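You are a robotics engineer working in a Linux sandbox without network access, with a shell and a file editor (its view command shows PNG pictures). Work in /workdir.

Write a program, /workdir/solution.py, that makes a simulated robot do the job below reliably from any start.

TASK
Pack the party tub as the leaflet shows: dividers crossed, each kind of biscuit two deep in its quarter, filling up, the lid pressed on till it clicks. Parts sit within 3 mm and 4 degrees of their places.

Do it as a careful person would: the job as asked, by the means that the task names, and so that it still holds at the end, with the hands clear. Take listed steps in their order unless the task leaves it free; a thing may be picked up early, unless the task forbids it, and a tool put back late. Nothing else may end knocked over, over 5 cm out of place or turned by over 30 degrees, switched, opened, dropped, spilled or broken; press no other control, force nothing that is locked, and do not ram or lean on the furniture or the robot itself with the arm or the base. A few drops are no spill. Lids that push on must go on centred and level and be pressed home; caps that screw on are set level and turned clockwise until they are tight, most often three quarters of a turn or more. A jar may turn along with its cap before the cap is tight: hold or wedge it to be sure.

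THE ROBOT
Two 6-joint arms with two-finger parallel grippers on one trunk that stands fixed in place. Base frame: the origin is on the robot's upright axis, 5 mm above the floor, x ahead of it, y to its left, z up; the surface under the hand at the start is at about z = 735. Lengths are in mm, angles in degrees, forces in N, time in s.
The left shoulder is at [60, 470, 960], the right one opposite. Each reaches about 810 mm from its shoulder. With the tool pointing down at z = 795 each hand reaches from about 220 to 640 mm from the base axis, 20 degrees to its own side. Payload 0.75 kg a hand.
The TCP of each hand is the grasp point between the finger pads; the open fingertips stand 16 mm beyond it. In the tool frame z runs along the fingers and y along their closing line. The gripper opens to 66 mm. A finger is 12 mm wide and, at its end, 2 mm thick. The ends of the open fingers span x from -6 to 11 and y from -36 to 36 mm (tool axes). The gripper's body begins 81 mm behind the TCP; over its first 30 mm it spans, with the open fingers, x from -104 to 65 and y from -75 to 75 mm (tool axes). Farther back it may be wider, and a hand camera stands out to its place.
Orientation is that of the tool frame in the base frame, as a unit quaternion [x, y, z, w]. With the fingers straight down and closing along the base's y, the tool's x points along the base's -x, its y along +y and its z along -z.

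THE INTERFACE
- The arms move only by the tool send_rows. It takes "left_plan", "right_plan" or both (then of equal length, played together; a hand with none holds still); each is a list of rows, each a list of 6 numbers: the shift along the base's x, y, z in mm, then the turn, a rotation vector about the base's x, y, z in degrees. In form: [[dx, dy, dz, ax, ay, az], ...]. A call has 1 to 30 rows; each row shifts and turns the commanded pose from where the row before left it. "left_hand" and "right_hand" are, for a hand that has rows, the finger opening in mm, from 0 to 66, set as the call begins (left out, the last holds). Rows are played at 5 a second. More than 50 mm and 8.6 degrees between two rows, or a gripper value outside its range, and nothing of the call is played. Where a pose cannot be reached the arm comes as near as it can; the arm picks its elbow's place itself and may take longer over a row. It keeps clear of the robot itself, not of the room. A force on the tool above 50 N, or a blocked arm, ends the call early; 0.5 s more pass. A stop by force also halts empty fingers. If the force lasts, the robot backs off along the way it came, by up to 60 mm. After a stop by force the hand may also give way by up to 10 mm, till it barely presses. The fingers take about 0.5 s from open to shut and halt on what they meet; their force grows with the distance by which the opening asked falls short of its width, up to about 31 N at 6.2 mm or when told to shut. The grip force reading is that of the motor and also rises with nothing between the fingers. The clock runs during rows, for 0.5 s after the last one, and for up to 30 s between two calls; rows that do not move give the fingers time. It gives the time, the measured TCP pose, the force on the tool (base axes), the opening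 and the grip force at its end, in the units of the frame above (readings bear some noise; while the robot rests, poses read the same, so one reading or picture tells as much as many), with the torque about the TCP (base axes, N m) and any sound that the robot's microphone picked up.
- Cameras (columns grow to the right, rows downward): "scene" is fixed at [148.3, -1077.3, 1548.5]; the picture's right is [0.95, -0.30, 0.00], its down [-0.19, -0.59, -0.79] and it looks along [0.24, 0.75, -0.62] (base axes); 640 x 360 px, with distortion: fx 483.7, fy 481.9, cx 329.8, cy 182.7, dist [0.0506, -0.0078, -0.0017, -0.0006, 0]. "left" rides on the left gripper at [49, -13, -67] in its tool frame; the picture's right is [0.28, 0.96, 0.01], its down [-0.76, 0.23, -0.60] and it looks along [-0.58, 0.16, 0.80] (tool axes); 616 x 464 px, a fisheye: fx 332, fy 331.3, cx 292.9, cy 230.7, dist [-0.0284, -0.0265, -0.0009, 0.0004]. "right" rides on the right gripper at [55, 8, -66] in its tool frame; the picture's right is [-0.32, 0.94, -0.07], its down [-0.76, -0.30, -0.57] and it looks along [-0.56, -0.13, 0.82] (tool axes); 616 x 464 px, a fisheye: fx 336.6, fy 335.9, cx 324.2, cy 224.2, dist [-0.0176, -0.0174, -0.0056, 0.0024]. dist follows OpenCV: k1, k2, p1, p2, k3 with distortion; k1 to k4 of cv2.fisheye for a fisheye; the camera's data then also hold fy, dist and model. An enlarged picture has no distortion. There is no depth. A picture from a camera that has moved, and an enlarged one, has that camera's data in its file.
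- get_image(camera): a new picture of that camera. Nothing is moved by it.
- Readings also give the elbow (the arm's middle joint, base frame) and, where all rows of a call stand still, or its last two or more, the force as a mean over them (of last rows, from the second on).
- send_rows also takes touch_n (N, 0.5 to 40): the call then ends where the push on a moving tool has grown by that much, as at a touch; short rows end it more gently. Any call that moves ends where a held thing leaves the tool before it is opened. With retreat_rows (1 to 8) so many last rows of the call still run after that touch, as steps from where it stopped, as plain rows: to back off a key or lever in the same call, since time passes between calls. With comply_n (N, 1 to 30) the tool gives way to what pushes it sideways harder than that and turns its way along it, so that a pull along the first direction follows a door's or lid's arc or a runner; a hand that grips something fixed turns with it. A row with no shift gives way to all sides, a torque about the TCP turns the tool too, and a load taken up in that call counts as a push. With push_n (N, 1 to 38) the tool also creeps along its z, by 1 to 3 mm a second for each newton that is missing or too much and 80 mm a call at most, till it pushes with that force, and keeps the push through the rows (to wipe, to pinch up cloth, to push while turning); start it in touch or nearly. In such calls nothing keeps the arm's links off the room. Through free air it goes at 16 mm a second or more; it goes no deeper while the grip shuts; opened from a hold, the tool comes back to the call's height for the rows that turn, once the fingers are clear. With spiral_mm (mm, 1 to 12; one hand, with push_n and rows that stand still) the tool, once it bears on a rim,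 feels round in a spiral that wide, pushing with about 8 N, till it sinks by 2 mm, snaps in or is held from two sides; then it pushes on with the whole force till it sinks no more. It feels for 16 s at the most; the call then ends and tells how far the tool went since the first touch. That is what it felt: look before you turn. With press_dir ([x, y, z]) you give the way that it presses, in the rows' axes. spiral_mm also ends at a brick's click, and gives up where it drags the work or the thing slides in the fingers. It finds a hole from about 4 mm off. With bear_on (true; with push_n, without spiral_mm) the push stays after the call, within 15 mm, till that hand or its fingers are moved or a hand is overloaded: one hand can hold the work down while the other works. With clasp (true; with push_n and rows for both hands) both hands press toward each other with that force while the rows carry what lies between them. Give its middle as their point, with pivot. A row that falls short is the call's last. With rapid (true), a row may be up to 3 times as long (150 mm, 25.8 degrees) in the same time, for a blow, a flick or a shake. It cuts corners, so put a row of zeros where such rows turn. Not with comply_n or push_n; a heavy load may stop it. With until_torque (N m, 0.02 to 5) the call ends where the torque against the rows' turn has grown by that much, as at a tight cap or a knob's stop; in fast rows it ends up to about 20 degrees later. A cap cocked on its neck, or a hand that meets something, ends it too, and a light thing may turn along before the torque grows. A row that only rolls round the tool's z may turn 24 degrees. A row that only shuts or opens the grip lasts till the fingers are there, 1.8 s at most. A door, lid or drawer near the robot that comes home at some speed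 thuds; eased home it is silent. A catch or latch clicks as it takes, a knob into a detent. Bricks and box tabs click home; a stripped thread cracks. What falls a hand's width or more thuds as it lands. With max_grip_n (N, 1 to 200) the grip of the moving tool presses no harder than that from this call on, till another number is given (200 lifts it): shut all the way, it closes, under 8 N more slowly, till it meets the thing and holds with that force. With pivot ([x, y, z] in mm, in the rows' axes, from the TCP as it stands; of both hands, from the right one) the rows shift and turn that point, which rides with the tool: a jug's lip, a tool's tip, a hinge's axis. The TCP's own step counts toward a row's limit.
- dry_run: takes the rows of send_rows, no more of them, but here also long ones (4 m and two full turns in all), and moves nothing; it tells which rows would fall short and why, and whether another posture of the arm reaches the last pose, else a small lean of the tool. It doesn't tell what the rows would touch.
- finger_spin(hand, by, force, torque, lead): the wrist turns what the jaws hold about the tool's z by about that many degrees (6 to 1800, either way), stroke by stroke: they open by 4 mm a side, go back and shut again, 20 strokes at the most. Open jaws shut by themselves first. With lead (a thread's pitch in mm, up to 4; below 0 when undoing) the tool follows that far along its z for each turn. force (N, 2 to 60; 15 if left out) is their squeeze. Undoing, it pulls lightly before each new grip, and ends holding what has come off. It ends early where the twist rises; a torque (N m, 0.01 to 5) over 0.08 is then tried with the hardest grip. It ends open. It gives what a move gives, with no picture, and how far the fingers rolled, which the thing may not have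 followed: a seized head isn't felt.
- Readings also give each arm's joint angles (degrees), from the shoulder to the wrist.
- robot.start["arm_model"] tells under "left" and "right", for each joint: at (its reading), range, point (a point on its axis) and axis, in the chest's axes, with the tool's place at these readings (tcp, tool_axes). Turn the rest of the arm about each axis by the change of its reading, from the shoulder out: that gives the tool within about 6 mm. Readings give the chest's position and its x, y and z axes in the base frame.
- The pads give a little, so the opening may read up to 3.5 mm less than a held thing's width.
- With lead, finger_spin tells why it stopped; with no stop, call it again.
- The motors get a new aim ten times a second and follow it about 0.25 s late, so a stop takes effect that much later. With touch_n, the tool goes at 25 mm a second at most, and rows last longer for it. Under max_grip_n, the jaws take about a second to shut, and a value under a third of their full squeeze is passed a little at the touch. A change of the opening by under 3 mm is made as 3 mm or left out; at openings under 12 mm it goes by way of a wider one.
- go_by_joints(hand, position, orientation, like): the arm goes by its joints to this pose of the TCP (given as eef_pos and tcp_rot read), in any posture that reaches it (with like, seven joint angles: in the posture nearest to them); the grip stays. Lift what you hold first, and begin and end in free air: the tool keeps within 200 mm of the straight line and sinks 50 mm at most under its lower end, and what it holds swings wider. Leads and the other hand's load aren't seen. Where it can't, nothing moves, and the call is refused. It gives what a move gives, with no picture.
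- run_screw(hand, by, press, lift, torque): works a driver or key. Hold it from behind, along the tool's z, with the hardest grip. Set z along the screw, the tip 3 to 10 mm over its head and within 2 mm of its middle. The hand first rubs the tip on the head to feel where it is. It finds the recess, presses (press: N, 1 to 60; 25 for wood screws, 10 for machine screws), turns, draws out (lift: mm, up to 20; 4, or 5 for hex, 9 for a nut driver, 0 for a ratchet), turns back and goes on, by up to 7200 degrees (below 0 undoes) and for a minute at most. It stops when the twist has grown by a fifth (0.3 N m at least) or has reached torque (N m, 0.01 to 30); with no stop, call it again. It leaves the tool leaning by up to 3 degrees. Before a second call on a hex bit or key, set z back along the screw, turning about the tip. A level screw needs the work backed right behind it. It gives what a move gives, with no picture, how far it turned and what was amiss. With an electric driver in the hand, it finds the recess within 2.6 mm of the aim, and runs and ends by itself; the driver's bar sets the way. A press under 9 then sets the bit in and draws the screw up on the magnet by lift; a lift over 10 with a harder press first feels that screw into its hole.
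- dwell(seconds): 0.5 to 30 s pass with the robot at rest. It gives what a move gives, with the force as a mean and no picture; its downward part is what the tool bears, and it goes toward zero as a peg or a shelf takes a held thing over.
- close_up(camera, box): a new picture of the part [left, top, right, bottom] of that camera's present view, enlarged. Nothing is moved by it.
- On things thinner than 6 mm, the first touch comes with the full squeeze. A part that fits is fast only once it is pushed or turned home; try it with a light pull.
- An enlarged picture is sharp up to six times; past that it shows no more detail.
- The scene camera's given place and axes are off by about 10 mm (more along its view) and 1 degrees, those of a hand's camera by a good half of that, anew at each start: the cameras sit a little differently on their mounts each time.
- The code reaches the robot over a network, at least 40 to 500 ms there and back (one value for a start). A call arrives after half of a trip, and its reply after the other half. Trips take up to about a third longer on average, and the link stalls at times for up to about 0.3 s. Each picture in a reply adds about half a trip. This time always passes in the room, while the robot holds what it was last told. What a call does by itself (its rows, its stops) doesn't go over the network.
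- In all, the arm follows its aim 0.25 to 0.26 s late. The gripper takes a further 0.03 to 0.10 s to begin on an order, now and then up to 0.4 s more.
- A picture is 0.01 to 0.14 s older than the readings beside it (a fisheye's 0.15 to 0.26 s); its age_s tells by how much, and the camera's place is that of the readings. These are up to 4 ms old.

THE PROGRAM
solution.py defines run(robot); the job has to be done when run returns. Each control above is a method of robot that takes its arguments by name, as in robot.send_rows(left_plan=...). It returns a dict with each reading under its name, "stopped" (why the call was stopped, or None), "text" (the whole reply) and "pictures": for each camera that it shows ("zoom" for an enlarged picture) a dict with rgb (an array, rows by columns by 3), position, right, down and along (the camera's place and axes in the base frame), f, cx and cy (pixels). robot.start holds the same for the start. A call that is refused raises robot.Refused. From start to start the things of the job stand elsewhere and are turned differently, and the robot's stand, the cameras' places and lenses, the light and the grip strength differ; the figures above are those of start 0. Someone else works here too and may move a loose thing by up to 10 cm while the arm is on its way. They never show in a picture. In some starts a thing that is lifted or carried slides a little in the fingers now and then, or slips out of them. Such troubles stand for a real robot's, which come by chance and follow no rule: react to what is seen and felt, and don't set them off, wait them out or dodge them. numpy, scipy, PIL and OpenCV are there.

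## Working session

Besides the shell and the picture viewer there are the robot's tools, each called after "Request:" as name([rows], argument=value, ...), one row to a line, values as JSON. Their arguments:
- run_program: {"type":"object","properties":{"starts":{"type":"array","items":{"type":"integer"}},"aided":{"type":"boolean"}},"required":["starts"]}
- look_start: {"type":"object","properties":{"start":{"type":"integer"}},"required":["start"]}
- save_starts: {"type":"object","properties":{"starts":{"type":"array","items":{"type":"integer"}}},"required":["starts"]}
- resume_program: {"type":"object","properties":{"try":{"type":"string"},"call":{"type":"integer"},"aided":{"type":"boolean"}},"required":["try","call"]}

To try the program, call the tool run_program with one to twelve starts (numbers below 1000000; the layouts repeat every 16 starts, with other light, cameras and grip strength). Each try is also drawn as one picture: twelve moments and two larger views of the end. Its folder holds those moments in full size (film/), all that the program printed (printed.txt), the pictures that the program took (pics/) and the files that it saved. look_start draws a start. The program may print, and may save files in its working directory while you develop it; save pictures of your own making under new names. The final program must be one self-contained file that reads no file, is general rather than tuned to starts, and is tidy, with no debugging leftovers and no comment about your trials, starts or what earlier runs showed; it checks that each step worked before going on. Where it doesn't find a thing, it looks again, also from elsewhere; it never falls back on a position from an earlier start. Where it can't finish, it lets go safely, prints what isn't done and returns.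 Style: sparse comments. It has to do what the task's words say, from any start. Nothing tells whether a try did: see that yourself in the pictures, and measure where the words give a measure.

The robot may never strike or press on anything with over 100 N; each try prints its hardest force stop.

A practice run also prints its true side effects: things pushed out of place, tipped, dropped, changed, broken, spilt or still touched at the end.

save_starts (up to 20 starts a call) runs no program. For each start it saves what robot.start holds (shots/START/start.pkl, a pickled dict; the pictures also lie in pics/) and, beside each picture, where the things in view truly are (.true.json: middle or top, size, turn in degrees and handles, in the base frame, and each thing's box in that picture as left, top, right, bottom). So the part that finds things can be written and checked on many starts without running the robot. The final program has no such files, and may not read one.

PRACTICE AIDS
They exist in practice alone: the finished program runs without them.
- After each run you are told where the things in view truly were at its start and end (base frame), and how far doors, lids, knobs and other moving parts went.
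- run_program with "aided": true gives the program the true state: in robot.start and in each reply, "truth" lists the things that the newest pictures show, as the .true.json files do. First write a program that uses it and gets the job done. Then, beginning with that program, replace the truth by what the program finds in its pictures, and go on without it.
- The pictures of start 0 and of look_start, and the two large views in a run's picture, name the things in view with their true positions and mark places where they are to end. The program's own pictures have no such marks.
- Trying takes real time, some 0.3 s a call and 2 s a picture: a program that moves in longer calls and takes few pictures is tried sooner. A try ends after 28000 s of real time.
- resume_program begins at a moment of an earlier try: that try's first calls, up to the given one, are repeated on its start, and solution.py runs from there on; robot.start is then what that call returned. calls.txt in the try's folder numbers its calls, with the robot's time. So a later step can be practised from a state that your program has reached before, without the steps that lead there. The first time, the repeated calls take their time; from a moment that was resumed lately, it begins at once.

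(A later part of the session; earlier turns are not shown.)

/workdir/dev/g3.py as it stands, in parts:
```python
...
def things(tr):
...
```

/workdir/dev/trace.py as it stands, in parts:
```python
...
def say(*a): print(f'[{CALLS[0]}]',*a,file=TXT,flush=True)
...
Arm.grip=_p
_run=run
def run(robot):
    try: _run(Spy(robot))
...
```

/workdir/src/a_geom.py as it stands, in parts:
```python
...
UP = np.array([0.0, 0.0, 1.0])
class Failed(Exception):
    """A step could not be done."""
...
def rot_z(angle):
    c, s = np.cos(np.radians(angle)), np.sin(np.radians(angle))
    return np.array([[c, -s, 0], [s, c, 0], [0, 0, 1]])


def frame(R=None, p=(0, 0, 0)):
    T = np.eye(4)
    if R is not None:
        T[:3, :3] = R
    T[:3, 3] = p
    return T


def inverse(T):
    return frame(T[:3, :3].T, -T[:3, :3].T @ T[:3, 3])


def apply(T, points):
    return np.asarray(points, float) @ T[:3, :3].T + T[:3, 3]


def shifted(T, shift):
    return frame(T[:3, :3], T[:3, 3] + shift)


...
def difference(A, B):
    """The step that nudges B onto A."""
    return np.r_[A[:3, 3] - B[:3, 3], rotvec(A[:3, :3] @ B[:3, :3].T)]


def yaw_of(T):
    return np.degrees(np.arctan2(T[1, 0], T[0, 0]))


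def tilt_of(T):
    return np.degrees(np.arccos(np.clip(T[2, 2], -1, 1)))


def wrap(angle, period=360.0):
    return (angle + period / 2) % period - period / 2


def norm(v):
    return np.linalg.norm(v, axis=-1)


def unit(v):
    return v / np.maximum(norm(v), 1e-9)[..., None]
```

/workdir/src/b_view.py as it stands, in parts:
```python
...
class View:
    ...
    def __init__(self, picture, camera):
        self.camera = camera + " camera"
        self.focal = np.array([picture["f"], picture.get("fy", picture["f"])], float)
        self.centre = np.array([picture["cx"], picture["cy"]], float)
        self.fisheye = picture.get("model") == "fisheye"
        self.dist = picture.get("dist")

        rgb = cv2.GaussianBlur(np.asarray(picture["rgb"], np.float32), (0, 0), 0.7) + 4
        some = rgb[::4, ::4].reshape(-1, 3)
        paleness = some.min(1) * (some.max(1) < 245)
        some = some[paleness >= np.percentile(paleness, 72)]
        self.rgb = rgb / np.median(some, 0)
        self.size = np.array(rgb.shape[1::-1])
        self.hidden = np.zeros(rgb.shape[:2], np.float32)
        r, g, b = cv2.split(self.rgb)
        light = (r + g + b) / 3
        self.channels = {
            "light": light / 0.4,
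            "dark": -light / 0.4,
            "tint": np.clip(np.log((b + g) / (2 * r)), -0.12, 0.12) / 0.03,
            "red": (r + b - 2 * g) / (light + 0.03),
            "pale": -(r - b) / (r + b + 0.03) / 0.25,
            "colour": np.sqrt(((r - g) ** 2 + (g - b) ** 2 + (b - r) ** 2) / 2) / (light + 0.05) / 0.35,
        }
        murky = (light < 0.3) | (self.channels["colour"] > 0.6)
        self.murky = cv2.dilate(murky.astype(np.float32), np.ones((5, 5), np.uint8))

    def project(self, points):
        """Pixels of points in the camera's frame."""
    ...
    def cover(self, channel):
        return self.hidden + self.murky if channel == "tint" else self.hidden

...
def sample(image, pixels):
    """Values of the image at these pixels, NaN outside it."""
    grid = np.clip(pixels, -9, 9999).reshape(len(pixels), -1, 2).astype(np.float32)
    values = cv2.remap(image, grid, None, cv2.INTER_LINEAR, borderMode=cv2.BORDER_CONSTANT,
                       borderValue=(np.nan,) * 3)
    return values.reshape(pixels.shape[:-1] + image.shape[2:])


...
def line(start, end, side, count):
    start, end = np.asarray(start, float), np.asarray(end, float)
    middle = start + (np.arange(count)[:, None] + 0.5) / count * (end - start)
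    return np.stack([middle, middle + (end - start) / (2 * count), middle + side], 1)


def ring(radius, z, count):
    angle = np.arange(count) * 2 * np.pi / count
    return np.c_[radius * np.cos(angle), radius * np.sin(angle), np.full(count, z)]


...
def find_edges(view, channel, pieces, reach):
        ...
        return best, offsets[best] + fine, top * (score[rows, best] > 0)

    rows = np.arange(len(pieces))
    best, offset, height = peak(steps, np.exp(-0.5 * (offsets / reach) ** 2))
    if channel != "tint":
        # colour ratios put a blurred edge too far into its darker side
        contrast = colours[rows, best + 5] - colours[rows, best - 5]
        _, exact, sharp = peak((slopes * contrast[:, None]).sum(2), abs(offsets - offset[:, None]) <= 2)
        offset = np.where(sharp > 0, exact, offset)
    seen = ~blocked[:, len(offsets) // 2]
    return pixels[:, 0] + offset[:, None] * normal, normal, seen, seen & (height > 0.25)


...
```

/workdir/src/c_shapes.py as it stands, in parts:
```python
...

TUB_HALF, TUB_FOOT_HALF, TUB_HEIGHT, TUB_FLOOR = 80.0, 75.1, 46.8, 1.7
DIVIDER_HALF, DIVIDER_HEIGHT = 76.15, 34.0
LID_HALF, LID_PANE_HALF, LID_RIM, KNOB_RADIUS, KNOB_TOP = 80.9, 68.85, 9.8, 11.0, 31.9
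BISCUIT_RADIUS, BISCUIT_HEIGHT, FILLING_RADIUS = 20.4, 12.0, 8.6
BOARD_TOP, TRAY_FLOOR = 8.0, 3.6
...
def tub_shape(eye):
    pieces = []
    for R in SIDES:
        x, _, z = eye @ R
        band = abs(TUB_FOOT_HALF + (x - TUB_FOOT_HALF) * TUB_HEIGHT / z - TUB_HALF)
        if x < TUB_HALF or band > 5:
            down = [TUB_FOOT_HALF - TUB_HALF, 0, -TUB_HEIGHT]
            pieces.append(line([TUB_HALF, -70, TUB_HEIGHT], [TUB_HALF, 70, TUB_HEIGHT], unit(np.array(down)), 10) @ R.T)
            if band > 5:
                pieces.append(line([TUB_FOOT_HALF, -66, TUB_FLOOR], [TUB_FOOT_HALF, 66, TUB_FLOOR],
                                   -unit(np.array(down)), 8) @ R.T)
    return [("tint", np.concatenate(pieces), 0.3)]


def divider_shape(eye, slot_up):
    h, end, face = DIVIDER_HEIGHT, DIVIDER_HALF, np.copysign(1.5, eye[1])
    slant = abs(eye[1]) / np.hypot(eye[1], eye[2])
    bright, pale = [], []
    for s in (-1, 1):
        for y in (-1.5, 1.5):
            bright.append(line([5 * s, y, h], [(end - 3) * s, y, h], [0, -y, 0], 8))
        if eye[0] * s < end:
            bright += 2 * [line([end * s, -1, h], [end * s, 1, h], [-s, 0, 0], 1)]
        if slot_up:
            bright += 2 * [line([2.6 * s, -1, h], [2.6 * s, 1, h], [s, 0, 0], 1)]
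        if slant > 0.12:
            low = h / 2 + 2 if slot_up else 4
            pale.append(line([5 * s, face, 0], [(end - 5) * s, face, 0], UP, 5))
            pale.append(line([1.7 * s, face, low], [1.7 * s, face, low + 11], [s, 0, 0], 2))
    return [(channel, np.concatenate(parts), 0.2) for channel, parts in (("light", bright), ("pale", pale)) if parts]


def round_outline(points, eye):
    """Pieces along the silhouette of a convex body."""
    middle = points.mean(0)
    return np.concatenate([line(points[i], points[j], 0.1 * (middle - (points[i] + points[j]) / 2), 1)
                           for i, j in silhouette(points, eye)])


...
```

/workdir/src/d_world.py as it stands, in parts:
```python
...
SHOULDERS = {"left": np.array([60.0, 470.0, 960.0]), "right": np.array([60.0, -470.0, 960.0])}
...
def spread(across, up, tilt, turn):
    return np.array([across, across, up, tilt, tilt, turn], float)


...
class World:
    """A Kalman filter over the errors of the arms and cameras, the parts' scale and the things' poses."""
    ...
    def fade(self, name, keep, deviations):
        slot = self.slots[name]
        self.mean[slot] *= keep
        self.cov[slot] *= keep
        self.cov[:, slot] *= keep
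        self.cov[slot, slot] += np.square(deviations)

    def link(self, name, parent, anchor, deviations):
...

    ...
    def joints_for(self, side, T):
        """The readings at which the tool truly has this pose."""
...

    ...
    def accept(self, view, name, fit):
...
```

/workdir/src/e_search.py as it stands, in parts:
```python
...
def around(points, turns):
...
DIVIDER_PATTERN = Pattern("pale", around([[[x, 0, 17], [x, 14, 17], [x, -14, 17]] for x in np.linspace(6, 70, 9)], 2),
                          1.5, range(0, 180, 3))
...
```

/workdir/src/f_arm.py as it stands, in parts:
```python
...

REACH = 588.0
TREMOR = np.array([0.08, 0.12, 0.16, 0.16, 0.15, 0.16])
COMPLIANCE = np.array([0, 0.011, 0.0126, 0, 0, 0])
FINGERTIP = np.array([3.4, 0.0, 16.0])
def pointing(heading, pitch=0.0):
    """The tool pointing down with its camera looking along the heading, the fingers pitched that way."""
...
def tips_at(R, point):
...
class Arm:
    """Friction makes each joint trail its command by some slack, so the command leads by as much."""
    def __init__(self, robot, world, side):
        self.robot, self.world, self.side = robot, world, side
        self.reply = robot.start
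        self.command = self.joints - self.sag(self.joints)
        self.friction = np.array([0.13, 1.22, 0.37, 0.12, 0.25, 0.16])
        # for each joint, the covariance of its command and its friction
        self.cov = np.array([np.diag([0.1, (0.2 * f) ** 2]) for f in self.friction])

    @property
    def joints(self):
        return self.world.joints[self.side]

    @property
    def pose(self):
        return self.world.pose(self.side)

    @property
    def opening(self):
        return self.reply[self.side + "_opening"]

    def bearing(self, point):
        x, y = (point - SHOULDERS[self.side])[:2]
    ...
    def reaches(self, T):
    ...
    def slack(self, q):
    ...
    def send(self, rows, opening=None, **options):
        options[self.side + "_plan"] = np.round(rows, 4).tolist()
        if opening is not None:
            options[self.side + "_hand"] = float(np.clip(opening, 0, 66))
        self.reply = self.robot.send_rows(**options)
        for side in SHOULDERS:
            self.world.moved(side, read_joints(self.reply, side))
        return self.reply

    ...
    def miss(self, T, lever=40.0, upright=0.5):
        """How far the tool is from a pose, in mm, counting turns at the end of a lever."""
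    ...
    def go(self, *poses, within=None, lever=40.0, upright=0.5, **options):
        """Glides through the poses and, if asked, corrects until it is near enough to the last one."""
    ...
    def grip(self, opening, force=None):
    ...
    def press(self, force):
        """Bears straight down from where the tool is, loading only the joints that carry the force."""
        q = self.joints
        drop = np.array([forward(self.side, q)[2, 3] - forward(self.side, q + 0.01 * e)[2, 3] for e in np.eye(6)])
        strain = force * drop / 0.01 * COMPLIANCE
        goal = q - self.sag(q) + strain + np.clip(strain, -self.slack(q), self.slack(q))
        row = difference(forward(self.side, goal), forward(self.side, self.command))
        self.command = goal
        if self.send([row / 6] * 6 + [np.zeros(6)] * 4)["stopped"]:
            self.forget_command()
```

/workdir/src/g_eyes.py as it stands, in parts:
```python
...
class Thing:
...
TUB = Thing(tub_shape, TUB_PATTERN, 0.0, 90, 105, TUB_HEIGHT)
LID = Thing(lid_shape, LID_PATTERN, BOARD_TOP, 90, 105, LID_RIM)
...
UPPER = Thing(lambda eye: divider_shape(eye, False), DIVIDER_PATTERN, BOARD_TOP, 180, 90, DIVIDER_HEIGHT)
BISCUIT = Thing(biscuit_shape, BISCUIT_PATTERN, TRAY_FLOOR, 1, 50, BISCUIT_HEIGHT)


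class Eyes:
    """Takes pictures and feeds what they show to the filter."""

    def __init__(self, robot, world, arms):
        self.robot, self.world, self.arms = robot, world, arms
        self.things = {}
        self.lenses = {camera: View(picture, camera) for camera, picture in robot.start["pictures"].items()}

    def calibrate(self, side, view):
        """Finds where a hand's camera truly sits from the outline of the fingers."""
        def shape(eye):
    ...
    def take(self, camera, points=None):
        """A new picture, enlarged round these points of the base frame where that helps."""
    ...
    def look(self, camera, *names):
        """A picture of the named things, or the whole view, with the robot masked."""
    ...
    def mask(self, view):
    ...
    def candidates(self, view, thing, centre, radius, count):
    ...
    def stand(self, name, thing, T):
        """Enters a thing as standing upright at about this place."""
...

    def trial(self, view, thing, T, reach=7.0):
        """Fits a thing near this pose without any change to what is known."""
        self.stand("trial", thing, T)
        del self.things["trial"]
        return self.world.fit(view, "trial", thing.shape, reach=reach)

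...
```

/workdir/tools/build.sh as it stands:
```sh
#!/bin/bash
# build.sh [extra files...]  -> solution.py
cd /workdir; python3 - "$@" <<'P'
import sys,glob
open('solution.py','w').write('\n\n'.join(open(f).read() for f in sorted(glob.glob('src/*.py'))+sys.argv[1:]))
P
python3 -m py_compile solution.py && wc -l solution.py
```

View /workdir/view/a.png

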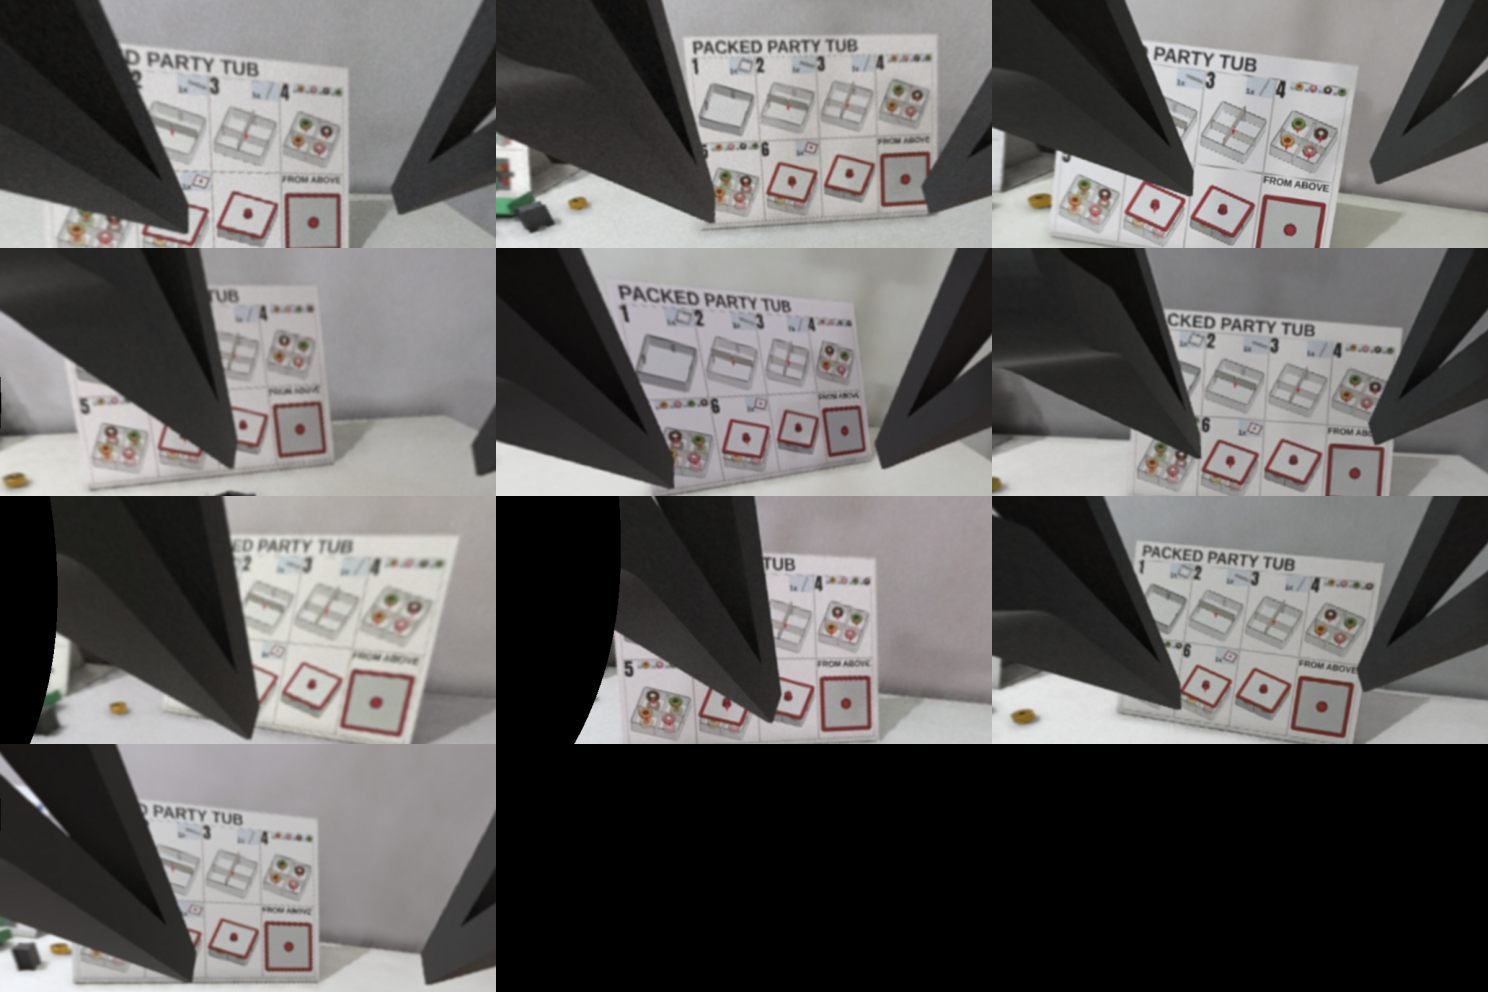

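```bash
cd /workdir && python3 - <<'E'
s=open('/workdir/src/b_view.py').read()
s=s.replace('''        murky = (light''','''        self.channels["warm"] = -self.channels["tint"]
        murky = (light''')
s=s.replace('''if channel == "tint" else self.hidden''','''if channel in ("tint", "warm") else self.hidden''')
s=s.replace("np.where(sharp > 0, exact, offset)","np.where(sharp > 0.01, exact, offset)")
open('/workdir/src/b_view.py','w').write(s)

s=open('/workdir/src/c_shapes.py').read()
a=s.index('def divider_shape'); b=s.index('def round_outline')
s=s[:a]+'''def divider_shape(eye, slot, channel):
    """slot is 1 for the divider slotted from above, -1 for the other, 0 for the long edges alone."""
    h, end, face = DIVIDER_HEIGHT, DIVIDER_HALF, np.copysign(1.5, eye[1])
    slant = abs(eye[1]) / np.hypot(eye[1], eye[2])
    edges, ends = [], []
    for s in (-1, 1):
        low = 0 if abs(eye[1]) > 1.5 else h
        edges.append(line([5 * s, -face, h], [(end - 4) * s, -face, h], [0, face, 0], 7))
        edges.append(line([5 * s, face, low], [(end - 6) * s, face, low], [0, -face, 0], 7))
        if eye[0] * s < end:
            ends += 2 * [line([end * s, -1, h], [end * s, 1, h], [-s, 0, 0], 1)]
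        if slant > 0.2:
            ends.append(line([end * s, face, h / 2], [end * s, face, h - 3], [-s, 0, 0], 2))
        if slot > 0:
            edges += 2 * [line([2.6 * s, -face, h], [2.6 * s, 0, h], [s, 0, 0], 1)]
        elif slot < 0 and slant > 0.2:
            edges.append(line([1.7 * s, face, 4], [1.7 * s, face, 15], [s, 0, 0], 2))
    return [(channel, np.concatenate(edges), 0.25)] + [("any", np.concatenate(ends), 0.4)] * abs(slot)


'''+s[b:]
s=s.replace("TUB_HEIGHT, TUB_FLOOR = 80.0, 75.1, 46.8, 1.7","TUB_HEIGHT, TUB_FLOOR = 80.0, 75.1, 46.8, 3.3").replace("[TUB_FOOT_HALF, -66, TUB_FLOOR], [TUB_FOOT_HALF, 66, TUB_FLOOR],\n                                   -unit","[TUB_FOOT_HALF, -66, 1.7], [TUB_FOOT_HALF, 66, 1.7], -unit")
s=s.replace("LID_RIM, KNOB_RADIUS, KNOB_TOP = 80.9, 68.85, 9.8, 11.0, 31.9","LID_RIM, LID_SEAT = 80.9, 68.85, 9.8, 39.6\nKNOB_RADIUS, KNOB_TOP = 13.0, 31.9")
open('/workdir/src/c_shapes.py','w').write(s)

s=open('/workdir/src/e_search.py').read()
s+='''

KINDS = ("pandan", "butter", "chocolate", "strawberry")
HUE_LIMITS = (-140, -88, -51, -11, 45)
# front left, front right, back right, back left: in the tub, and as drawn on the leaflet
QUARTERS = 39.4 * np.array([[-1, 1], [-1, -1], [1, -1], [1, 1]])
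DRAWN_ANGLES = np.radians([198, 295, 20, 112])


def hue_of(rgb):
    red, blue = np.log(rgb[..., 0] / rgb[..., 1]), np.log(rgb[..., 2] / rgb[..., 1])
    return np.degrees(np.arctan2(blue, red)), np.hypot(red, blue)


def visible(view, image, T, points):
    """Values of an image at points of a frame given in the camera's; NaN where they are covered."""
    pixels = view.project(apply(T, points))
    values = sample(image, pixels)
    values[~(sample(view.hidden, pixels) < 0.5)] = np.nan
    return values


def biscuit_kind(view, T):
    """The kind of the biscuit at this pose, if it has the colour of one and a filling on top."""
    colours = []
    for points in (ring(15, 11, 24), ring(5, 9, 12)):
        values = visible(view, view.rgb, T, points)
        if np.isnan(values).mean() > 0.6:
            return None
        colours.append(np.nanmedian(values, 0))
    body, filling = colours
    hue, strength = hue_of(body)
    index = np.searchsorted(HUE_LIMITS, hue) - 1
    if strength < 0.2 or not 0 <= index < 4:
        return None
    redder = np.log(filling[0] / filling[1] * body[1] / body[0])
    return KINDS[index] if redder * (1 if index < 2 else -1) > 0.13 else None


def slot_scores(view, T):
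    """For a divider known only by its long edges: {slot: (score, shift of its middle along it)}."""
    along = np.arange(-140, 140.1, 0.5)
    face = np.copysign(1.5, inverse(T)[1, 3])

    def profile(channel, y, z):
        points = np.c_[along, np.full(len(along), y), np.full(len(along), z)]
        values = ndimage.convolve1d(visible(view, view.channels[channel], T, points), np.ones(3) / 3)
        return lambda shift: np.roll(values, -int(round(2 * shift)))

    def vote(values, most):
        return np.clip(np.nan_to_num(values) / most, 0, 1)

    def gap(channel, y, z, most):
        at = profile(channel, y, z)
        return vote(np.minimum(at(-5), at(5)) - at(0), most)

    top = profile("light", 0, DIVIDER_HEIGHT)
    ends = sum(vote(top(s * (DIVIDER_HALF - 3)) - top(s * (DIVIDER_HALF + 3)), 0.3) for s in (-1, 1))
    slots = {1: gap("pale", -face / 2, DIVIDER_HEIGHT, 0.4) + gap("light", 0, DIVIDER_HEIGHT, 0.4),
             -1: gap("pale", face, 3, 0.4) + gap("pale", face, 9, 0.4)}
    scores = {slot: ndimage.gaussian_filter1d(ends / 2 + slots[slot] - slots[-slot] / 2, 2) * (abs(along) < 55)
              for slot in slots}
    return {slot: (score.max(), along[score.argmax()]) for slot, score in scores.items()}


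def drawn_order(sheet):
    """Finds four different biscuits drawn round a point of a flattened leaflet: score, kinds, (row, column)."""
    hue, strength = hue_of(sheet)
    paper = ndimage.uniform_filter(ndimage.maximum_filter(sheet.min(2), 31), 31)
    bright = sheet.max(2) > 0.55 * paper
    marks = {"pandan": (-140 < hue) & (hue < -88) & (strength > 0.2),
             "butter": (-88 < hue) & (hue < -42) & (strength > 0.28) & bright,
             "chocolate": (-70 < hue) & (hue < -5) & (strength > 0.12) & (strength < 0.9) & ~bright,
             "strawberry": (-15 < hue) & (hue < 45) & (strength > 0.18) & (strength < 0.75) & bright}
    marks = {kind: ndimage.maximum_filter(ndimage.gaussian_filter(mark.astype(float), 6), 5)
             for kind, mark in marks.items()}
    results = []
    for radius in (19, 23, 28):
        shifts = np.round(radius * np.c_[-np.sin(DRAWN_ANGLES), np.cos(DRAWN_ANGLES)]).astype(int)
        at = [{kind: np.roll(mark, -shift, (0, 1)) for kind, mark in marks.items()} for shift in shifts]
        for order in itertools.permutations(KINDS):
            score = np.min([place[kind] for place, kind in zip(at, order)], 0)
            results.append((score.max(), order, np.unravel_index(score.argmax(), score.shape)))
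    return max(results)
'''
open('/workdir/src/e_search.py','w').write(s)

s=open('/workdir/src/g_eyes.py').read()
a=s.index('LOWER ='); b=s.index('BISCUIT = ')
s=s[:a]+s[b:]
s=s.replace('''

class Eyes:''','''SLOTS = {"lower divider": 1, "upper divider": -1}


def divider(slot, channel):
    return Thing(lambda eye: divider_shape(eye, slot, channel), DIVIDER_PATTERN, BOARD_TOP, 180, 90, DIVIDER_HEIGHT)


class Eyes:''')
s=s.replace("        self.things = {}\n","        self.things = {}\n        self.loose = {}\n        self.serial = itertools.count(1)\n")
a=s.index('    def trial(')
s=s[:a]+'''    def placed(self, view, fit):
        """The pose of a fit in the base frame."""
        return self.world.pose(view.camera) @ frame(fit.pose[:3, :3], fit.pose[:3, 3] * self.world.scale)

    def trial(self, view, thing, T, reach=7.0):
        """Fits a thing near this pose without any change to what is known."""
        self.stand("trial", thing, T)
        return self.world.fit(view, "trial", thing.shape, reach=reach)

    def adopt(self, view, name, thing, T, share=0.6, count=22, reach=7.0):
        """Enters a thing afresh if the picture shows it near this pose."""
        fit = self.trial(view, thing, T, reach)
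        good = fit.share >= share and fit.count >= count and fit.surprise < 5
        if good:
            self.stand(name, thing, T)
            self.world.accept(view, name, fit)
        return good

    def track(self, view, name, share=0.6, count=16, start=None):
        """Refines a thing that is about where it is thought to be."""
        reach = None
        if start is not None:
            start, reach = inverse(self.world.pose(view.camera)) @ start, 6.0
            start[:3, 3] /= self.world.scale
        fit = self.world.fit(view, name, self.things[name].shape, start, reach)
        good = fit.share >= share and fit.count >= count and fit.surprise < 5
        if good:
            self.world.accept(view, name, fit)
        return good

    def find(self, view, name):
        """Tracks the tub or the lid, and searches round its place if it is not there."""
        if self.track(view, name, share=0.68):
            return True
        thing, last = self.things[name], self.world.pose(name)
        for _, T in self.candidates(view, thing, last[:3, 3], 130, 3):
            T = frame(rot_z(yaw_of(last) + wrap(yaw_of(T) - yaw_of(last), thing.symmetry)), T[:3, 3])
            if self.track(view, name, 0.65, 22, T) or self.adopt(view, name, thing, T, 0.7, 30):
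                return True
        return False

    def in_tub(self, point, margin=0.0):
        return ("tub" in self.things
                and abs(apply(inverse(self.world.pose("tub")), point)[:2]).max() < TUB_HALF * self.world.scale + margin)

    def notice_biscuits(self, view):
        """Brings the list of biscuits outside the tub up to date. Returns those that the picture shows."""
        camera, seen = self.world.pose(view.camera), []
        for score, T in self.candidates(view, BISCUIT, camera[:3, 3], 420, 24):
            if score < 0.6 or self.in_tub(T[:3, 3]):
                continue
            fit = self.trial(view, BISCUIT, T)
            kind, T = biscuit_kind(view, fit.pose), frame(p=self.placed(view, fit)[:3, 3])
            if kind is None or fit.share < 0.7 or fit.count < 24:
                continue
            distances = {name: norm(self.world.pose(name)[:2, 3] - T[:2, 3])
                         for name in self.loose if self.loose[name] == kind}
            name = min(distances, key=distances.get, default=None)
            if name is None or distances[name] > 36:
                name = f"{kind} biscuit {next(self.serial)}"
            if name not in seen and (name in self.loose and self.track(view, name, start=T)
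                                     or self.adopt(view, name, BISCUIT, T)):
                self.loose[name] = kind
                seen.append(name)
        for name in set(self.loose) - set(seen):
            colour = visible(view, view.channels["colour"], self.world.pose(name, view.camera), ring(14, 8, 12))
            if (colour < 0.3).mean() > 0.9:
                del self.loose[name]
        return seen

    def divider_lines(self, view, centre, radius):
        """Poses of up to two upright dividers on the board, unsure along their length."""
        lines = []
        for score, T in self.candidates(view, divider(0, "pale"), centre, radius, 14):
            if score > 0.55 and all(abs(apply(inverse(other), T[:3, 3])[1]) > 14 for other in lines):
                lines.append(T)
        return lines[:2]

    def identify_dividers(self, view, centre, wanted):
        """Tells the dividers apart by their slots and enters the wanted ones. Returns those entered."""
        options = []
        for index, T in enumerate(self.divider_lines(view, centre, 110)):
            fit = self.trial(view, divider(0, "pale"), T, 5.0)
            if fit.share > 0.45:
                for slot, (score, shift) in slot_scores(view, fit.pose).items():
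                    middle = self.placed(view, fit) @ frame(p=(shift * self.world.scale, 0, 0))
                    options.append((score, index, slot, middle))
        found = {}
        for score, index, slot, T in sorted(options, key=lambda option: -option[0]):
            name = next((name for name in wanted if SLOTS[name] == slot and name not in found), None)
            if (score > 1.2 and name and index not in found.values()
                    and self.adopt(view, name, divider(slot, "pale"), T, 0.5, 18, 2.5)):
                found[name] = index
        return list(found)

    def clutter(self, view, points):
        """How much edge or colour the picture shows at points of the base frame, from 0 to 1; NaN if unseen."""
        light = np.log(view.channels["light"])
        edges = cv2.morphologyEx(cv2.blur(light, (3, 3)), cv2.MORPH_GRADIENT, np.ones((3, 3), np.uint8))
        image = np.clip(np.maximum(edges / 0.2 - 0.25, view.channels["colour"] / 0.3 - 1), 0, 1)
        return visible(view, image, inverse(self.world.pose(view.camera)), points)

    def read_leaflet(self, side):
        """The kinds in the order of the quarters, if this camera sees them drawn behind the tub."""
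        tub = self.world.pose("tub")
        camera = inverse(self.world.pose(side + " camera"))
        up, across = np.mgrid[420:30:-1, 450:-450:-1]
        plane = apply(tub, np.dstack([300 + 0.57 * up, across, 0.82 * up]))

        def read(view, points):
            return drawn_order(np.nan_to_num(visible(view, view.rgb, camera, points), nan=0.5))

        score, _, (row, column) = read(self.look(side), plane)
        if score < 0.04:
            return None
        panel = plane[max(row - 55, 0):row + 55, max(column - 55, 0):column + 55]
        score, order, _ = read(self.take(side, panel[::10, ::10].reshape(-1, 3)), panel)
        return order if score > 0.15 else None
'''
open('/workdir/src/g_eyes.py','w').write(s)

s=open('/workdir/src/f_arm.py').read()
s=s.replace("REACH = 588.0","REACH = 584.0").replace("0.011, 0.0126","0.011, 0.0073")
s=s.replace("strain + np.clip(strain, -self.slack(q), self.slack(q))","strain + np.clip(strain, 0, self.slack(q)) * [0, 1, 0, 0, 0, 0]")
s=s.replace("        self.reply = robot.start\n","        self.reply = robot.start\n        self.sounds = []\n        self.held = None\n")
s=s.replace("        for side in SHOULDERS:\n            self.world.moved","        if self.reply.get(\"heard\"):\n            self.sounds.append(str(self.reply[\"heard\"]))\n        for side in SHOULDERS:\n            self.world.moved")
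s=s.replace('''    @property
    def opening(''','''    @property
    def tips(self):
        return apply(self.pose, FINGERTIP)

    @property
    def opening(''')
open('/workdir/src/f_arm.py','w').write(s)
E
cat > src/h_job.py <<'E'
# ---------------------------------------------------------------- the job

CLEAR_HEIGHT = 92.0
SOFT_GRIP, FULL_GRIP = 5, 200
BISCUIT_GRASP = 4.5


def cheapest(options, what):
    """The plan of the cheapest (cost, arm, poses, plan) whose poses the arm reaches."""
    for _, arm, poses, plan in sorted(options, key=lambda option: option[0]):
        if all(arm.reaches(T) for T in poses):
            return plan
    raise Failed(f"{what} is out of reach")


class Job:
    def __init__(self, robot):
        self.world = World(robot.start)
        self.arms = {side: Arm(robot, self.world, side) for side in SHOULDERS}
        self.left, self.right = self.arms["left"], self.arms["right"]
        self.eyes = Eyes(robot, self.world, self.arms)
        self.order = None
        self.tray_spots = []

    # ------------------------------------------------------------ getting about

    def place(self, name, offset=(0, 0, 0)):
        return apply(self.world.pose(name), np.array(offset) * self.world.scale)

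    def on_table(self, x, y, height=0.0):
        return np.array([x, y, self.world.pose("table")[2, 3] + height])

    def raised(self, T):
        return shifted(T, UP * max(self.on_table(0, 0, CLEAR_HEIGHT)[2] - apply(T, FINGERTIP)[2], 0))

    def rise(self, arm):
        T = self.raised(arm.pose)
        if T[2, 3] > arm.pose[2, 3] + 8:
            arm.go(shifted(arm.pose, 4 * UP), shifted(arm.pose, 8 * UP), T, step=12)

    def park(self, arm):
        T = frame(pointing(0), SHOULDERS[arm.side] + [260, 0, 20])
        if norm(difference(T, arm.pose)[:3]) > 40:
            self.rise(arm)
            arm.go(shifted(arm.pose, UP * max(T[2, 3] - 60 - arm.pose[2, 3], 0) / 2), T)

    def travel(self, arm, T, **options):
        """Goes to a pose over the top of everything, with the other arm out of the way."""
        other = self.left if arm is self.right else self.right
        if np.sign(SHOULDERS[arm.side][1]) * (T[1, 3] - other.pose[1, 3]) < 380:
            self.park(other)
        if norm(T[:2, 3] - arm.pose[:2, 3]) < 15 and norm(difference(T, arm.pose)[3:]) < 8:
            arm.go(T, step=12, **options)
        else:
            self.rise(arm)
            arm.go(self.raised(T), T, **options)

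    def aim(self, arm, target, distance, heading=None, pitch=0, **options):
        """Brings a point into the part of the hand camera's view that the fingers leave free."""
        eye = self.world.pose(arm.side + " camera", arm.side)[:3, 3]
        spot = eye + distance * unit(np.array([-0.27, -eye[1] / 170, 1.0]))
        bearing = arm.bearing(target)
        for lean in range(pitch, 50, 5):
            for turn in ([bearing] if heading is None else [heading] + [bearing] * (lean >= pitch + 15)):
                R = pointing(turn, lean)
                T = frame(R, target - R @ spot)
                if arm.reaches(T):
                    return self.travel(arm, T, **options)
        raise Failed(f"the {arm.side} camera cannot be aimed at {np.round(target[:2])}")

    def nearest_arm(self, point):
        return min(self.arms.values(), key=lambda arm: norm(point - SHOULDERS[arm.side]))

    def locate(self, arm, name):
        """Finds the tub or the lid again, from ever farther off."""
        for distance, x, y in ((230, 0, 0), (320, 0, 0), (320, 0, -110), (320, 0, 110), (320, 100, 0), (320, -70, 0)):
            self.aim(arm, self.place(name) + [x, y, 20], distance)
            if self.eyes.find(self.eyes.look(arm.side), name):
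                return
        raise Failed(f"the {name} is no longer to be seen")

    # ------------------------------------------------------------ looking the table over

    def tour(self):
        """Pictures of the whole table, the likeliest parts first."""
        for x in (380, 500, 270):
            for arm, ys in ((self.right, (-90, -250, -410, -570)), (self.left, (300, 150, 0))):
                for y in ys:
                    self.aim(arm, self.on_table(x, y), 330, 0, -10, opening=66)
                    yield self.eyes.look(arm.side), y == 0

    def survey(self):
        eyes, tubs = self.eyes, []
        for side, arm in self.arms.items():
            if not eyes.calibrate(side, eyes.lenses[side]):
                self.aim(arm, self.on_table(380, SHOULDERS[side][1] / 4), 300, 0, opening=66)
                if not eyes.calibrate(side, eyes.take(side)):
                    raise Failed(f"the {side} camera does not show the fingers")
        for view, round_done in self.tour():
            below = self.world.pose(view.camera)[:3, 3]
            if "lid" not in eyes.things:
                any(score > 0.6 and eyes.adopt(view, "lid", LID, T, 0.75, 40)
                    for score, T in eyes.candidates(view, LID, below, 350, 2))
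            elif norm((self.place("lid") - below)[:2]) < 300:
                eyes.find(view, "lid")
            eyes.notice_biscuits(view)
            tubs += eyes.candidates(view, TUB, below, 350, 6)
            if round_done and "lid" in eyes.things and self.pick_out_tub(tubs):
                self.tray_spots = [self.place(name) for name in eyes.loose]
                return
        raise Failed("the tub and its lid were not found")

    def pick_out_tub(self, candidates):
        tried = []
        for _, T in sorted(candidates, key=lambda candidate: -candidate[0]):
            centre = T[:3, 3]
            if (len(tried) == 4 or norm(centre - self.place("lid")) < 130
                    or any(norm(centre - other) < 60 for other in tried)
                    or any(norm(centre - self.place(name)) < 85 for name in self.eyes.loose)):
                continue
            tried.append(centre)
            arm = self.nearest_arm(centre)
            self.aim(arm, centre + 20 * UP, 230)
            view = self.eyes.look(arm.side)
            for _, near in self.eyes.candidates(view, TUB, centre, 110, 3):
                if self.eyes.adopt(view, "tub", TUB, frame(rot_z(wrap(yaw_of(near), 90)), near[:3, 3]), 0.7, 32):
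                    return True
        return False

    def read_leaflet(self):
        for across, pitch, distance in ((-40, 40, 400), (100, 40, 400), (-160, 35, 360), (220, 35, 360)):
            target = self.place("tub", (370, across, 110))
            arm = self.nearest_arm(self.place("tub", (0, across, 0)))
            self.aim(arm, target, distance, yaw_of(self.world.pose("tub")), pitch, opening=66)
            self.order = self.eyes.read_leaflet(arm.side)
            if self.order:
                return
        raise Failed("the leaflet could not be read")

    # ------------------------------------------------------------ taking and letting go

    def close_on(self, arm, name, force, least, most, play):
        opening = arm.grip(0, force)
        if not least < opening < most:
            arm.grip(max(opening, most) + 6)
            raise Failed(f"the fingers missed the {name}")
        arm.held = name
        self.world.link(name, arm.side, self.world.pose(name, arm.side), play)

    def let_go(self, arm, wider):
        arm.held = None
        arm.grip(arm.opening + wider)
        self.rise(arm)

    def hover(self, arm, target, **options):
        """Holds a thing at a pose over the tub until a picture of both confirms it."""
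        self.world.fade("tub", 1.0, spread(0.7, 0, 0, 0.3))
        for _ in range(5):
            self.travel(arm, target(), within=1.6, **options)
            view = self.eyes.look(arm.side)
            self.eyes.track(view, arm.held, 0.5, 6)
            if not self.eyes.track(view, "tub", 0.6, 10):
                self.locate(arm, "tub")
            elif arm.miss(target(), **options) < 3.5:
                return
        raise Failed(f"the {arm.held} could not be lined up with the tub")

    # ------------------------------------------------------------ dividers

    def find_divider(self, name):
        eyes, arm = self.eyes, self.right
        guesses = [self.place(name)] if name in eyes.things else []
        away = unit((self.place("lid") - self.place("tub")) * [1, 1, 0])
        guesses += [self.place("lid") + 150 * rot_z(turn) @ away for turn in (0, 50, -50, 110, -110)]
        for guess in guesses:
            guess = np.maximum(guess, [230, -np.inf, 0])
            self.aim(arm, guess, 280, 0, opening=66)
            lines = eyes.divider_lines(eyes.look(arm.side), guess, 150)
            for T in lines:
                centre = T[:3, 3]
                heading = wrap(yaw_of(T), 180)
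                across = rot_z(heading)[:, 1]
                across = across * np.sign(across @ (centre - self.place("lid")))
                for side in (1, -1):
                    self.aim(arm, centre + 75 * side * across + 17 * UP, 210, heading)
                    view = eyes.mask(eyes.take(arm.side, centre + ring(115, 17, 12)))
                    if name in eyes.identify_dividers(view, centre, [name]):
                        return
        raise Failed(f"the {name} was not found")

    def divider_seat(self, name, flip, height=0.0):
        turn = 90 * (SLOTS[name] > 0) + flip
        return self.world.pose("tub") @ frame(rot_z(turn), (TUB_FLOOR * self.world.scale + height) * UP)

    def take_divider(self, name):
        world, arm = self.world, self.right
        self.find_divider(name)
        options = []
        for turn, along, pitch, flip in itertools.product((0, 180), (22, -22), range(0, 31, 5), (0, 180)):
            tips = rot_z(turn) @ [along, 0, DIVIDER_HEIGHT * world.scale - 13]
            hold = tips_at(pointing(turn, pitch), tips)
            poses = [world.pose(name) @ hold, self.divider_seat(name, flip) @ hold]
            twist = sum(abs(world.joints_for(arm.side, T)[5]) for T in poses)
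            options.append((pitch + 12 * (along < 0) + twist / 30, arm, poses, (hold, flip)))
        hold, self.flip = cheapest(options, f"the {name}")

        def grasp(height):
            return shifted(world.pose(name) @ hold, height * UP)

        self.travel(arm, grasp(30), within=2, opening=20)
        if not self.eyes.track(self.eyes.look(arm.side), name, 0.45, 8):
            raise Failed(f"the {name} has moved")
        arm.go(grasp(20), within=1.5)
        arm.go(grasp(0), within=1.2, step=5)
        self.eyes.track(self.eyes.look(arm.side), name, 0.45, 6)
        if arm.miss(grasp(0)) > 1.2:
            arm.go(grasp(0), within=1.2)
        self.close_on(arm, name, FULL_GRIP, 0.8, 6, [0.7, 1, 0.7, 1.5, 0.7, 0.7])
        self.eyes.track(self.eyes.look(arm.side), name, 0.5, 5)
        self.eyes.things[name] = divider(SLOTS[name], "warm")
        arm.go(shifted(arm.pose, 25 * UP), step=5)
        return arm

    def fit_divider(self, name):
        world = self.world
        arm = self.holder() or self.take_divider(name)

        def seat(height):
            return self.divider_seat(name, self.flip, height) @ inverse(world.pose(name, arm.side))

        self.hover(arm, lambda: seat(57), lever=76)
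        arm.go(seat(49), within=1.2, lever=76, upright=0.3, step=4)
        arm.go(seat(38), within=1.4, lever=76, upright=0.3, step=3)
        for height in (24, 10, 0.5):
            arm.go(seat(height), step=3)
            if arm.pose[2, 3] - seat(height)[2, 3] > 4.5:
                raise Failed(f"the {name} stuck on its way down")
        self.let_go(arm, 10)
        world.link(name, "tub", inverse(world.pose("tub")) @ self.divider_seat(name, self.flip), spread(1, 2, 1.5, 0.7))
        world.fade("tub", 1.0, spread(1.5, 0, 0, 0.7))
        self.aim(arm, self.place("tub", (0, 0, 30)), 190, yaw_of(world.pose("tub")) + 45, 10, opening=66)
        view = self.eyes.look(arm.side)
        self.eyes.track(view, "tub")
        self.eyes.track(view, name)

    def holder(self):
        return next((arm for arm in self.arms.values() if arm.held), None)

    # ------------------------------------------------------------ biscuits

    def biscuit_seat(self, quarter, layer):
        return self.place("tub", [*QUARTERS[quarter], TUB_FLOOR + layer * BISCUIT_HEIGHT])

    def quarter_plans(self, arms, quarter, layer):
        """Ways to hold a biscuit over its quarter, with the fingers square to the dividers."""
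        seat, yaw = self.biscuit_seat(quarter, layer), yaw_of(self.world.pose("tub"))
        return [(pitch + abs(wrap(yaw + turn - arm.bearing(seat))) / 45, arm,
                 [tips_at(pointing(yaw + turn, pitch), seat + 8 * UP)], (arm, turn, pitch))
                for arm in arms for turn in (-90, 0, 90) for pitch in (0, 3, 6, 9, 12, 16, 20)]

    def least_pitch(self, arm, point):
        return next((pitch for pitch in range(0, 36, 2)
                     if arm.reaches(tips_at(pointing(arm.bearing(point), pitch), point))), np.inf)

    def choose_biscuit(self, kind, arm):
        def known():
            return [name for name in self.eyes.loose if self.eyes.loose[name] == kind]

        if not known():
            for view, _ in self.tour():
                self.eyes.notice_biscuits(view)
                if known():
                    break
            else:
                raise Failed(f"no {kind} biscuit was found")
        return min(known(), key=lambda name: norm(self.place(name) - SHOULDERS[arm.side]))

    def take_biscuit(self, arm, name, pitch):
        world, eyes = self.world, self.eyes
        width = 2 * BISCUIT_RADIUS * world.scale
        self.aim(arm, self.place(name, (0, 0, 8)), 180, opening=66)
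        view = eyes.look(arm.side)
        if name not in eyes.notice_biscuits(view):
            eyes.loose.pop(name, None)
            raise Failed(f"the {name} has moved")
        centre = self.place(name) + BISCUIT_GRASP * UP
        pads = around([[x, width / 2 + y, 0] for x in (-8, -4, 0, 4, 8) for y in (4, 6, 8, 10, 13)], 2)
        options = []
        for turn in range(-90, 91, 15):
            heading = arm.bearing(centre) + turn
            clutter = np.nan_to_num(eyes.clutter(view, centre + pads @ rot_z(heading).T), nan=0.3).mean()
            for lean in range(0, 36, 2):
                R = pointing(heading, lean)
                options.append((60 * clutter + abs(lean - pitch) + abs(turn) / 45, arm, [tips_at(R, centre)], R))
        R = cheapest(options, f"the {name}")

        def grasp(height):
            return tips_at(R, self.place(name) + (BISCUIT_GRASP + height) * UP)

        self.travel(arm, grasp(24), within=2, opening=width + 11)
        if not eyes.track(eyes.look(arm.side), name):
            raise Failed(f"the {name} has moved")
        arm.go(grasp(12), within=1.5, step=6)
        arm.go(grasp(0), within=1.3, upright=1, step=4)
        self.close_on(arm, name, SOFT_GRIP, width - 7, width + 5, spread(1.5, 1, 2, 1))
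        del eyes.loose[name]
        self.rise(arm)

    def pass_over(self, name, giver, taker):
        """Sets a biscuit down where the other arm reaches it."""
        eyes, origin = self.eyes, self.place(name)
        middle = self.on_table(340, 10)
        self.aim(giver, middle, 320, -45, opening=66)
        view = eyes.look(giver.side)
        eyes.notice_biscuits(view)
        tray = cv2.convexHull(np.float32(self.tray_spots + [origin])[:, :2].copy())
        patch = np.concatenate([ring(radius, 3, 2 * radius) for radius in range(4, 37, 3)])
        others = [self.place(other) for other in eyes.loose if other != name]
        options = []
        for x, y in itertools.product(range(220, 480, 10), range(-100, 130, 10)):
            on_tray = cv2.pointPolygonTest(tray, (x, y), True) > -20
            spot = self.on_table(x, y, TRAY_FLOOR * on_tray)
            if eyes.in_tub(spot, 50) or any(norm(spot - other) < 58 for other in others):
                continue
            clutter = np.nan_to_num(eyes.clutter(view, spot + patch), nan=0.5).mean()
            if clutter < 0.12:
                there, back = self.least_pitch(giver, spot), self.least_pitch(taker, spot + [0, 0, 30])
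                if back <= 10 and there <= 30:
                    lean = max(there, self.least_pitch(giver, origin) - 6)
                    poses = [tips_at(pointing(giver.bearing(spot), min(lean, 30)), spot)]
                    cost = 100 * clutter + there / 3 + back + 10 * (not on_tray)
                    options.append((cost + norm(spot - SHOULDERS[taker.side]) / 15, giver, poses, (spot, lean)))
        spot, lean = cheapest(options, "a free place between the arms")
        if name not in eyes.loose:
            raise Failed(f"the {name} has moved")
        kind = eyes.loose[name]
        self.take_biscuit(giver, name, lean)
        R = pointing(giver.bearing(spot), lean)

        def rest(height):
            return frame(R, spot + height * UP - R @ self.world.pose(name, giver.side)[:3, 3])

        self.travel(giver, rest(25), within=2.5)
        eyes.track(eyes.look(giver.side), name, 0.5, 10)
        giver.go(rest(8), within=2, upright=1, step=8)
        giver.go(rest(1), step=3)
        self.let_go(giver, 10)
        self.world.link(name, "table", frame(p=spot - self.on_table(0, 0)), spread(3, 1.5, 0.4, 1))
        eyes.loose[name] = kind

    def fetch_biscuit(self, quarter, layer):
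        arm, _, pitch = cheapest(self.quarter_plans(self.arms.values(), quarter, layer), "the tub")
        name = self.choose_biscuit(self.order[quarter], arm)
        if self.least_pitch(arm, self.place(name)) > pitch + 8:
            other = self.left if arm is self.right else self.right
            direct = [plan for cost, _, poses, plan in self.quarter_plans([other], quarter, layer)
                      if cost < pitch + 5 and other.reaches(poses[0])]
            if direct and self.least_pitch(other, self.place(name)) <= 8:
                arm, pitch = other, 0
            else:
                self.pass_over(name, other, arm)
        self.take_biscuit(arm, name, pitch)
        return arm

    def pack_biscuit(self, quarter, layer):
        world = self.world
        arm = self.holder() or self.fetch_biscuit(quarter, layer)
        name = arm.held

        def seat(height):
            _, turn, pitch = cheapest(self.quarter_plans([arm], quarter, layer), "the tub")
            R = pointing(yaw_of(world.pose("tub")) + turn, pitch)
            return frame(R, self.biscuit_seat(quarter, layer) + height * UP - R @ world.pose(name, arm.side)[:3, 3])

        self.hover(arm, lambda: seat(58 - 12 * layer))
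        low = seat(1.0)
        # the tapered fingers wedge between the wall and the divider if their tips go lower than this
        lowest = self.place("tub")[2] + 11.5 + 0.3 * (180 - tilt_of(low))
        low = shifted(low, UP * max(lowest - apply(low, FINGERTIP)[2], 0))
        arm.go(shifted(low, 9 * UP), within=1.2, upright=0.7, step=10)
        arm.go(low, step=3)
        self.let_go(arm, 5 + 2 * layer)
        world.link(name, "tub", frame(p=np.r_[QUARTERS[quarter], TUB_FLOOR + layer * BISCUIT_HEIGHT] * world.scale),
                   spread(3, 1, 2, 1))
        world.fade("tub", 1.0, spread(1, 0, 0, 0.5))
        self.aim(arm, self.place("tub", (*QUARTERS[quarter] / 2, 20)), 180, pitch=-10, opening=66)
        view = self.eyes.look(arm.side)
        self.eyes.track(view, "tub")
        self.eyes.track(view, name)

    # ------------------------------------------------------------ the lid

    def lid_seat(self, turn, height=0.0):
        return self.world.pose("tub") @ frame(rot_z(turn), (LID_SEAT * self.world.scale + height) * UP)

    def take_lid(self):
        world, arm = self.world, self.right
        self.locate(arm, "lid")
        options = []
        for heading, pitch, turn in itertools.product(range(0, 360, 15), range(0, 31, 5), range(0, 360, 90)):
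            hold = tips_at(pointing(heading, pitch), (16 * world.scale + pitch / 10) * UP)
            poses = [world.pose("lid") @ hold, self.lid_seat(turn) @ hold]
            twist = sum(abs(world.joints_for(arm.side, T)[5]) for T in poses)
            options.append((pitch + twist / 45 + abs(wrap(heading, 90)) / 10, arm, poses, (hold, turn)))
        hold, self.flip = cheapest(options, "the lid")

        def grasp(height):
            return shifted(world.pose("lid") @ hold, height * UP)

        self.travel(arm, grasp(40), within=2, opening=46)
        if not self.eyes.track(self.eyes.look(arm.side), "lid"):
            raise Failed("the lid has moved")
        arm.go(grasp(22), within=2)
        arm.go(grasp(0), within=1.3, step=6)
        self.close_on(arm, "lid", FULL_GRIP, 17, 33, spread(1.5, 1, 1.5, 2))
        arm.go(shifted(arm.pose, 80 * UP), step=10)
        return arm

    def set_lid(self):
        world = self.world
        arm = self.holder() or self.take_lid()

        def seat(height):
            return self.lid_seat(self.flip, height) @ inverse(world.pose("lid", arm.side))

        self.hover(arm, lambda: seat(60), lever=80)
        self.hover(arm, lambda: seat(20), lever=80)
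        arm.sounds.clear()
        arm.go(seat(11), within=1.1, lever=80, upright=0.3, step=3)
        arm.go(seat(2.5), step=2)
        self.let_go(arm, 18)
        world.link("lid", "tub", inverse(world.pose("tub")) @ self.lid_seat(self.flip, 1), spread(1, 2, 1, 1))

    def press_lid(self):
        arm = self.right
        knob = self.place("lid", (0, 0, KNOB_TOP))
        R = pointing(arm.bearing(knob), self.least_pitch(arm, knob))
        arm.go(shifted(arm.pose, 15 * UP))
        arm.go(tips_at(R, knob + 25 * UP), opening=0)
        arm.go(tips_at(R, knob + 10 * UP), within=1.5)
        arm.go(tips_at(R, knob), step=2)
        for force in (8, 14, 20, 25, 30, 34, 38, 41):
            arm.press(force)
            if any("snap" in sound or "click" in sound for sound in arm.sounds):
                break
        arm.press(0)
        arm.go(shifted(arm.pose, 10 * UP), shifted(arm.pose, 80 * UP), step=10)
        arm.grip(66)
        self.eyes.track(self.eyes.look(arm.side), "lid")

    # ------------------------------------------------------------ the whole

    def steps(self):
        yield "look the table over", self.survey, ()
        yield "read the leaflet", self.read_leaflet, ()
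        for name in SLOTS:
            yield f"fit the {name}", self.fit_divider, (name,)
        for layer, quarter in itertools.product(range(2), range(4)):
            yield f"pack quarter {quarter + 1}, layer {layer + 1}", self.pack_biscuit, (quarter, layer)
        yield "set the lid on", self.set_lid, ()
        yield "press the lid home", self.press_lid, ()

    def recover(self):
        for arm in self.arms.values():
            if arm.held and arm.grip(0) < 0.8:
                arm.held = None
            self.rise(arm)


def run(robot):
    job = Job(robot)
    steps = list(job.steps())
    for index, (label, step, arguments) in enumerate(steps):
        for _ in range(4):
            try:
                step(*arguments)
                break
            except (Failed, robot.Refused) as problem:
                print(f"{label}: {problem}")
                job.recover()
        else:
            print("Not done:", "; ".join(label for label, _, _ in steps[index:]))
            break
    for arm in job.arms.values():
        job.park(arm)
E
python3 - <<'E'
s=open('/workdir/dev/trace.py').read()
s=s.replace("_run=run\n",'''def _wrap(cls,n,show=False):
    f=getattr(cls,n)
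    def g(s,*a,**k):
        if not show: say('==',n,*[getattr(x,'side',x) for x in a if isinstance(x,(str,int,Arm))])
        r=f(s,*a,**k)
        if show: say('  ',n,'->',r)
        return r
    setattr(cls,n,g)
for _n in dir(Job):
    if _n.split('_')[0] in('survey','read','locate','find','take','fit','pass','pack','set','press','recover','hover','pick','check','nudge','draw','turn','stand','inspect'): _wrap(Job,_n)
for _n in('read_leaflet','identify_dividers','notice_biscuits'): _wrap(Eyes,_n,True)
def _wf(n):
    f=globals()[n]
    def g(*a,**k):
        r=f(*a,**k); say('  ',n,'->',str(r).replace('np.float64','').replace('np.int64','').replace('np.float32','')); return r
    globals()[n]=g
_wf('slot_scores'); _wf('drawn_order')
_print=print
def print(*a,**k):
    if 'file' not in k: say('!!',*a); a=(f'[{CALLS[0]}]',)+a
    _print(*a,**k)
_run=run
''')
open('/workdir/dev/trace.py','w').write(s)
E
tools/build.sh dev/trace.py
```

```text
1589 solution.py
```

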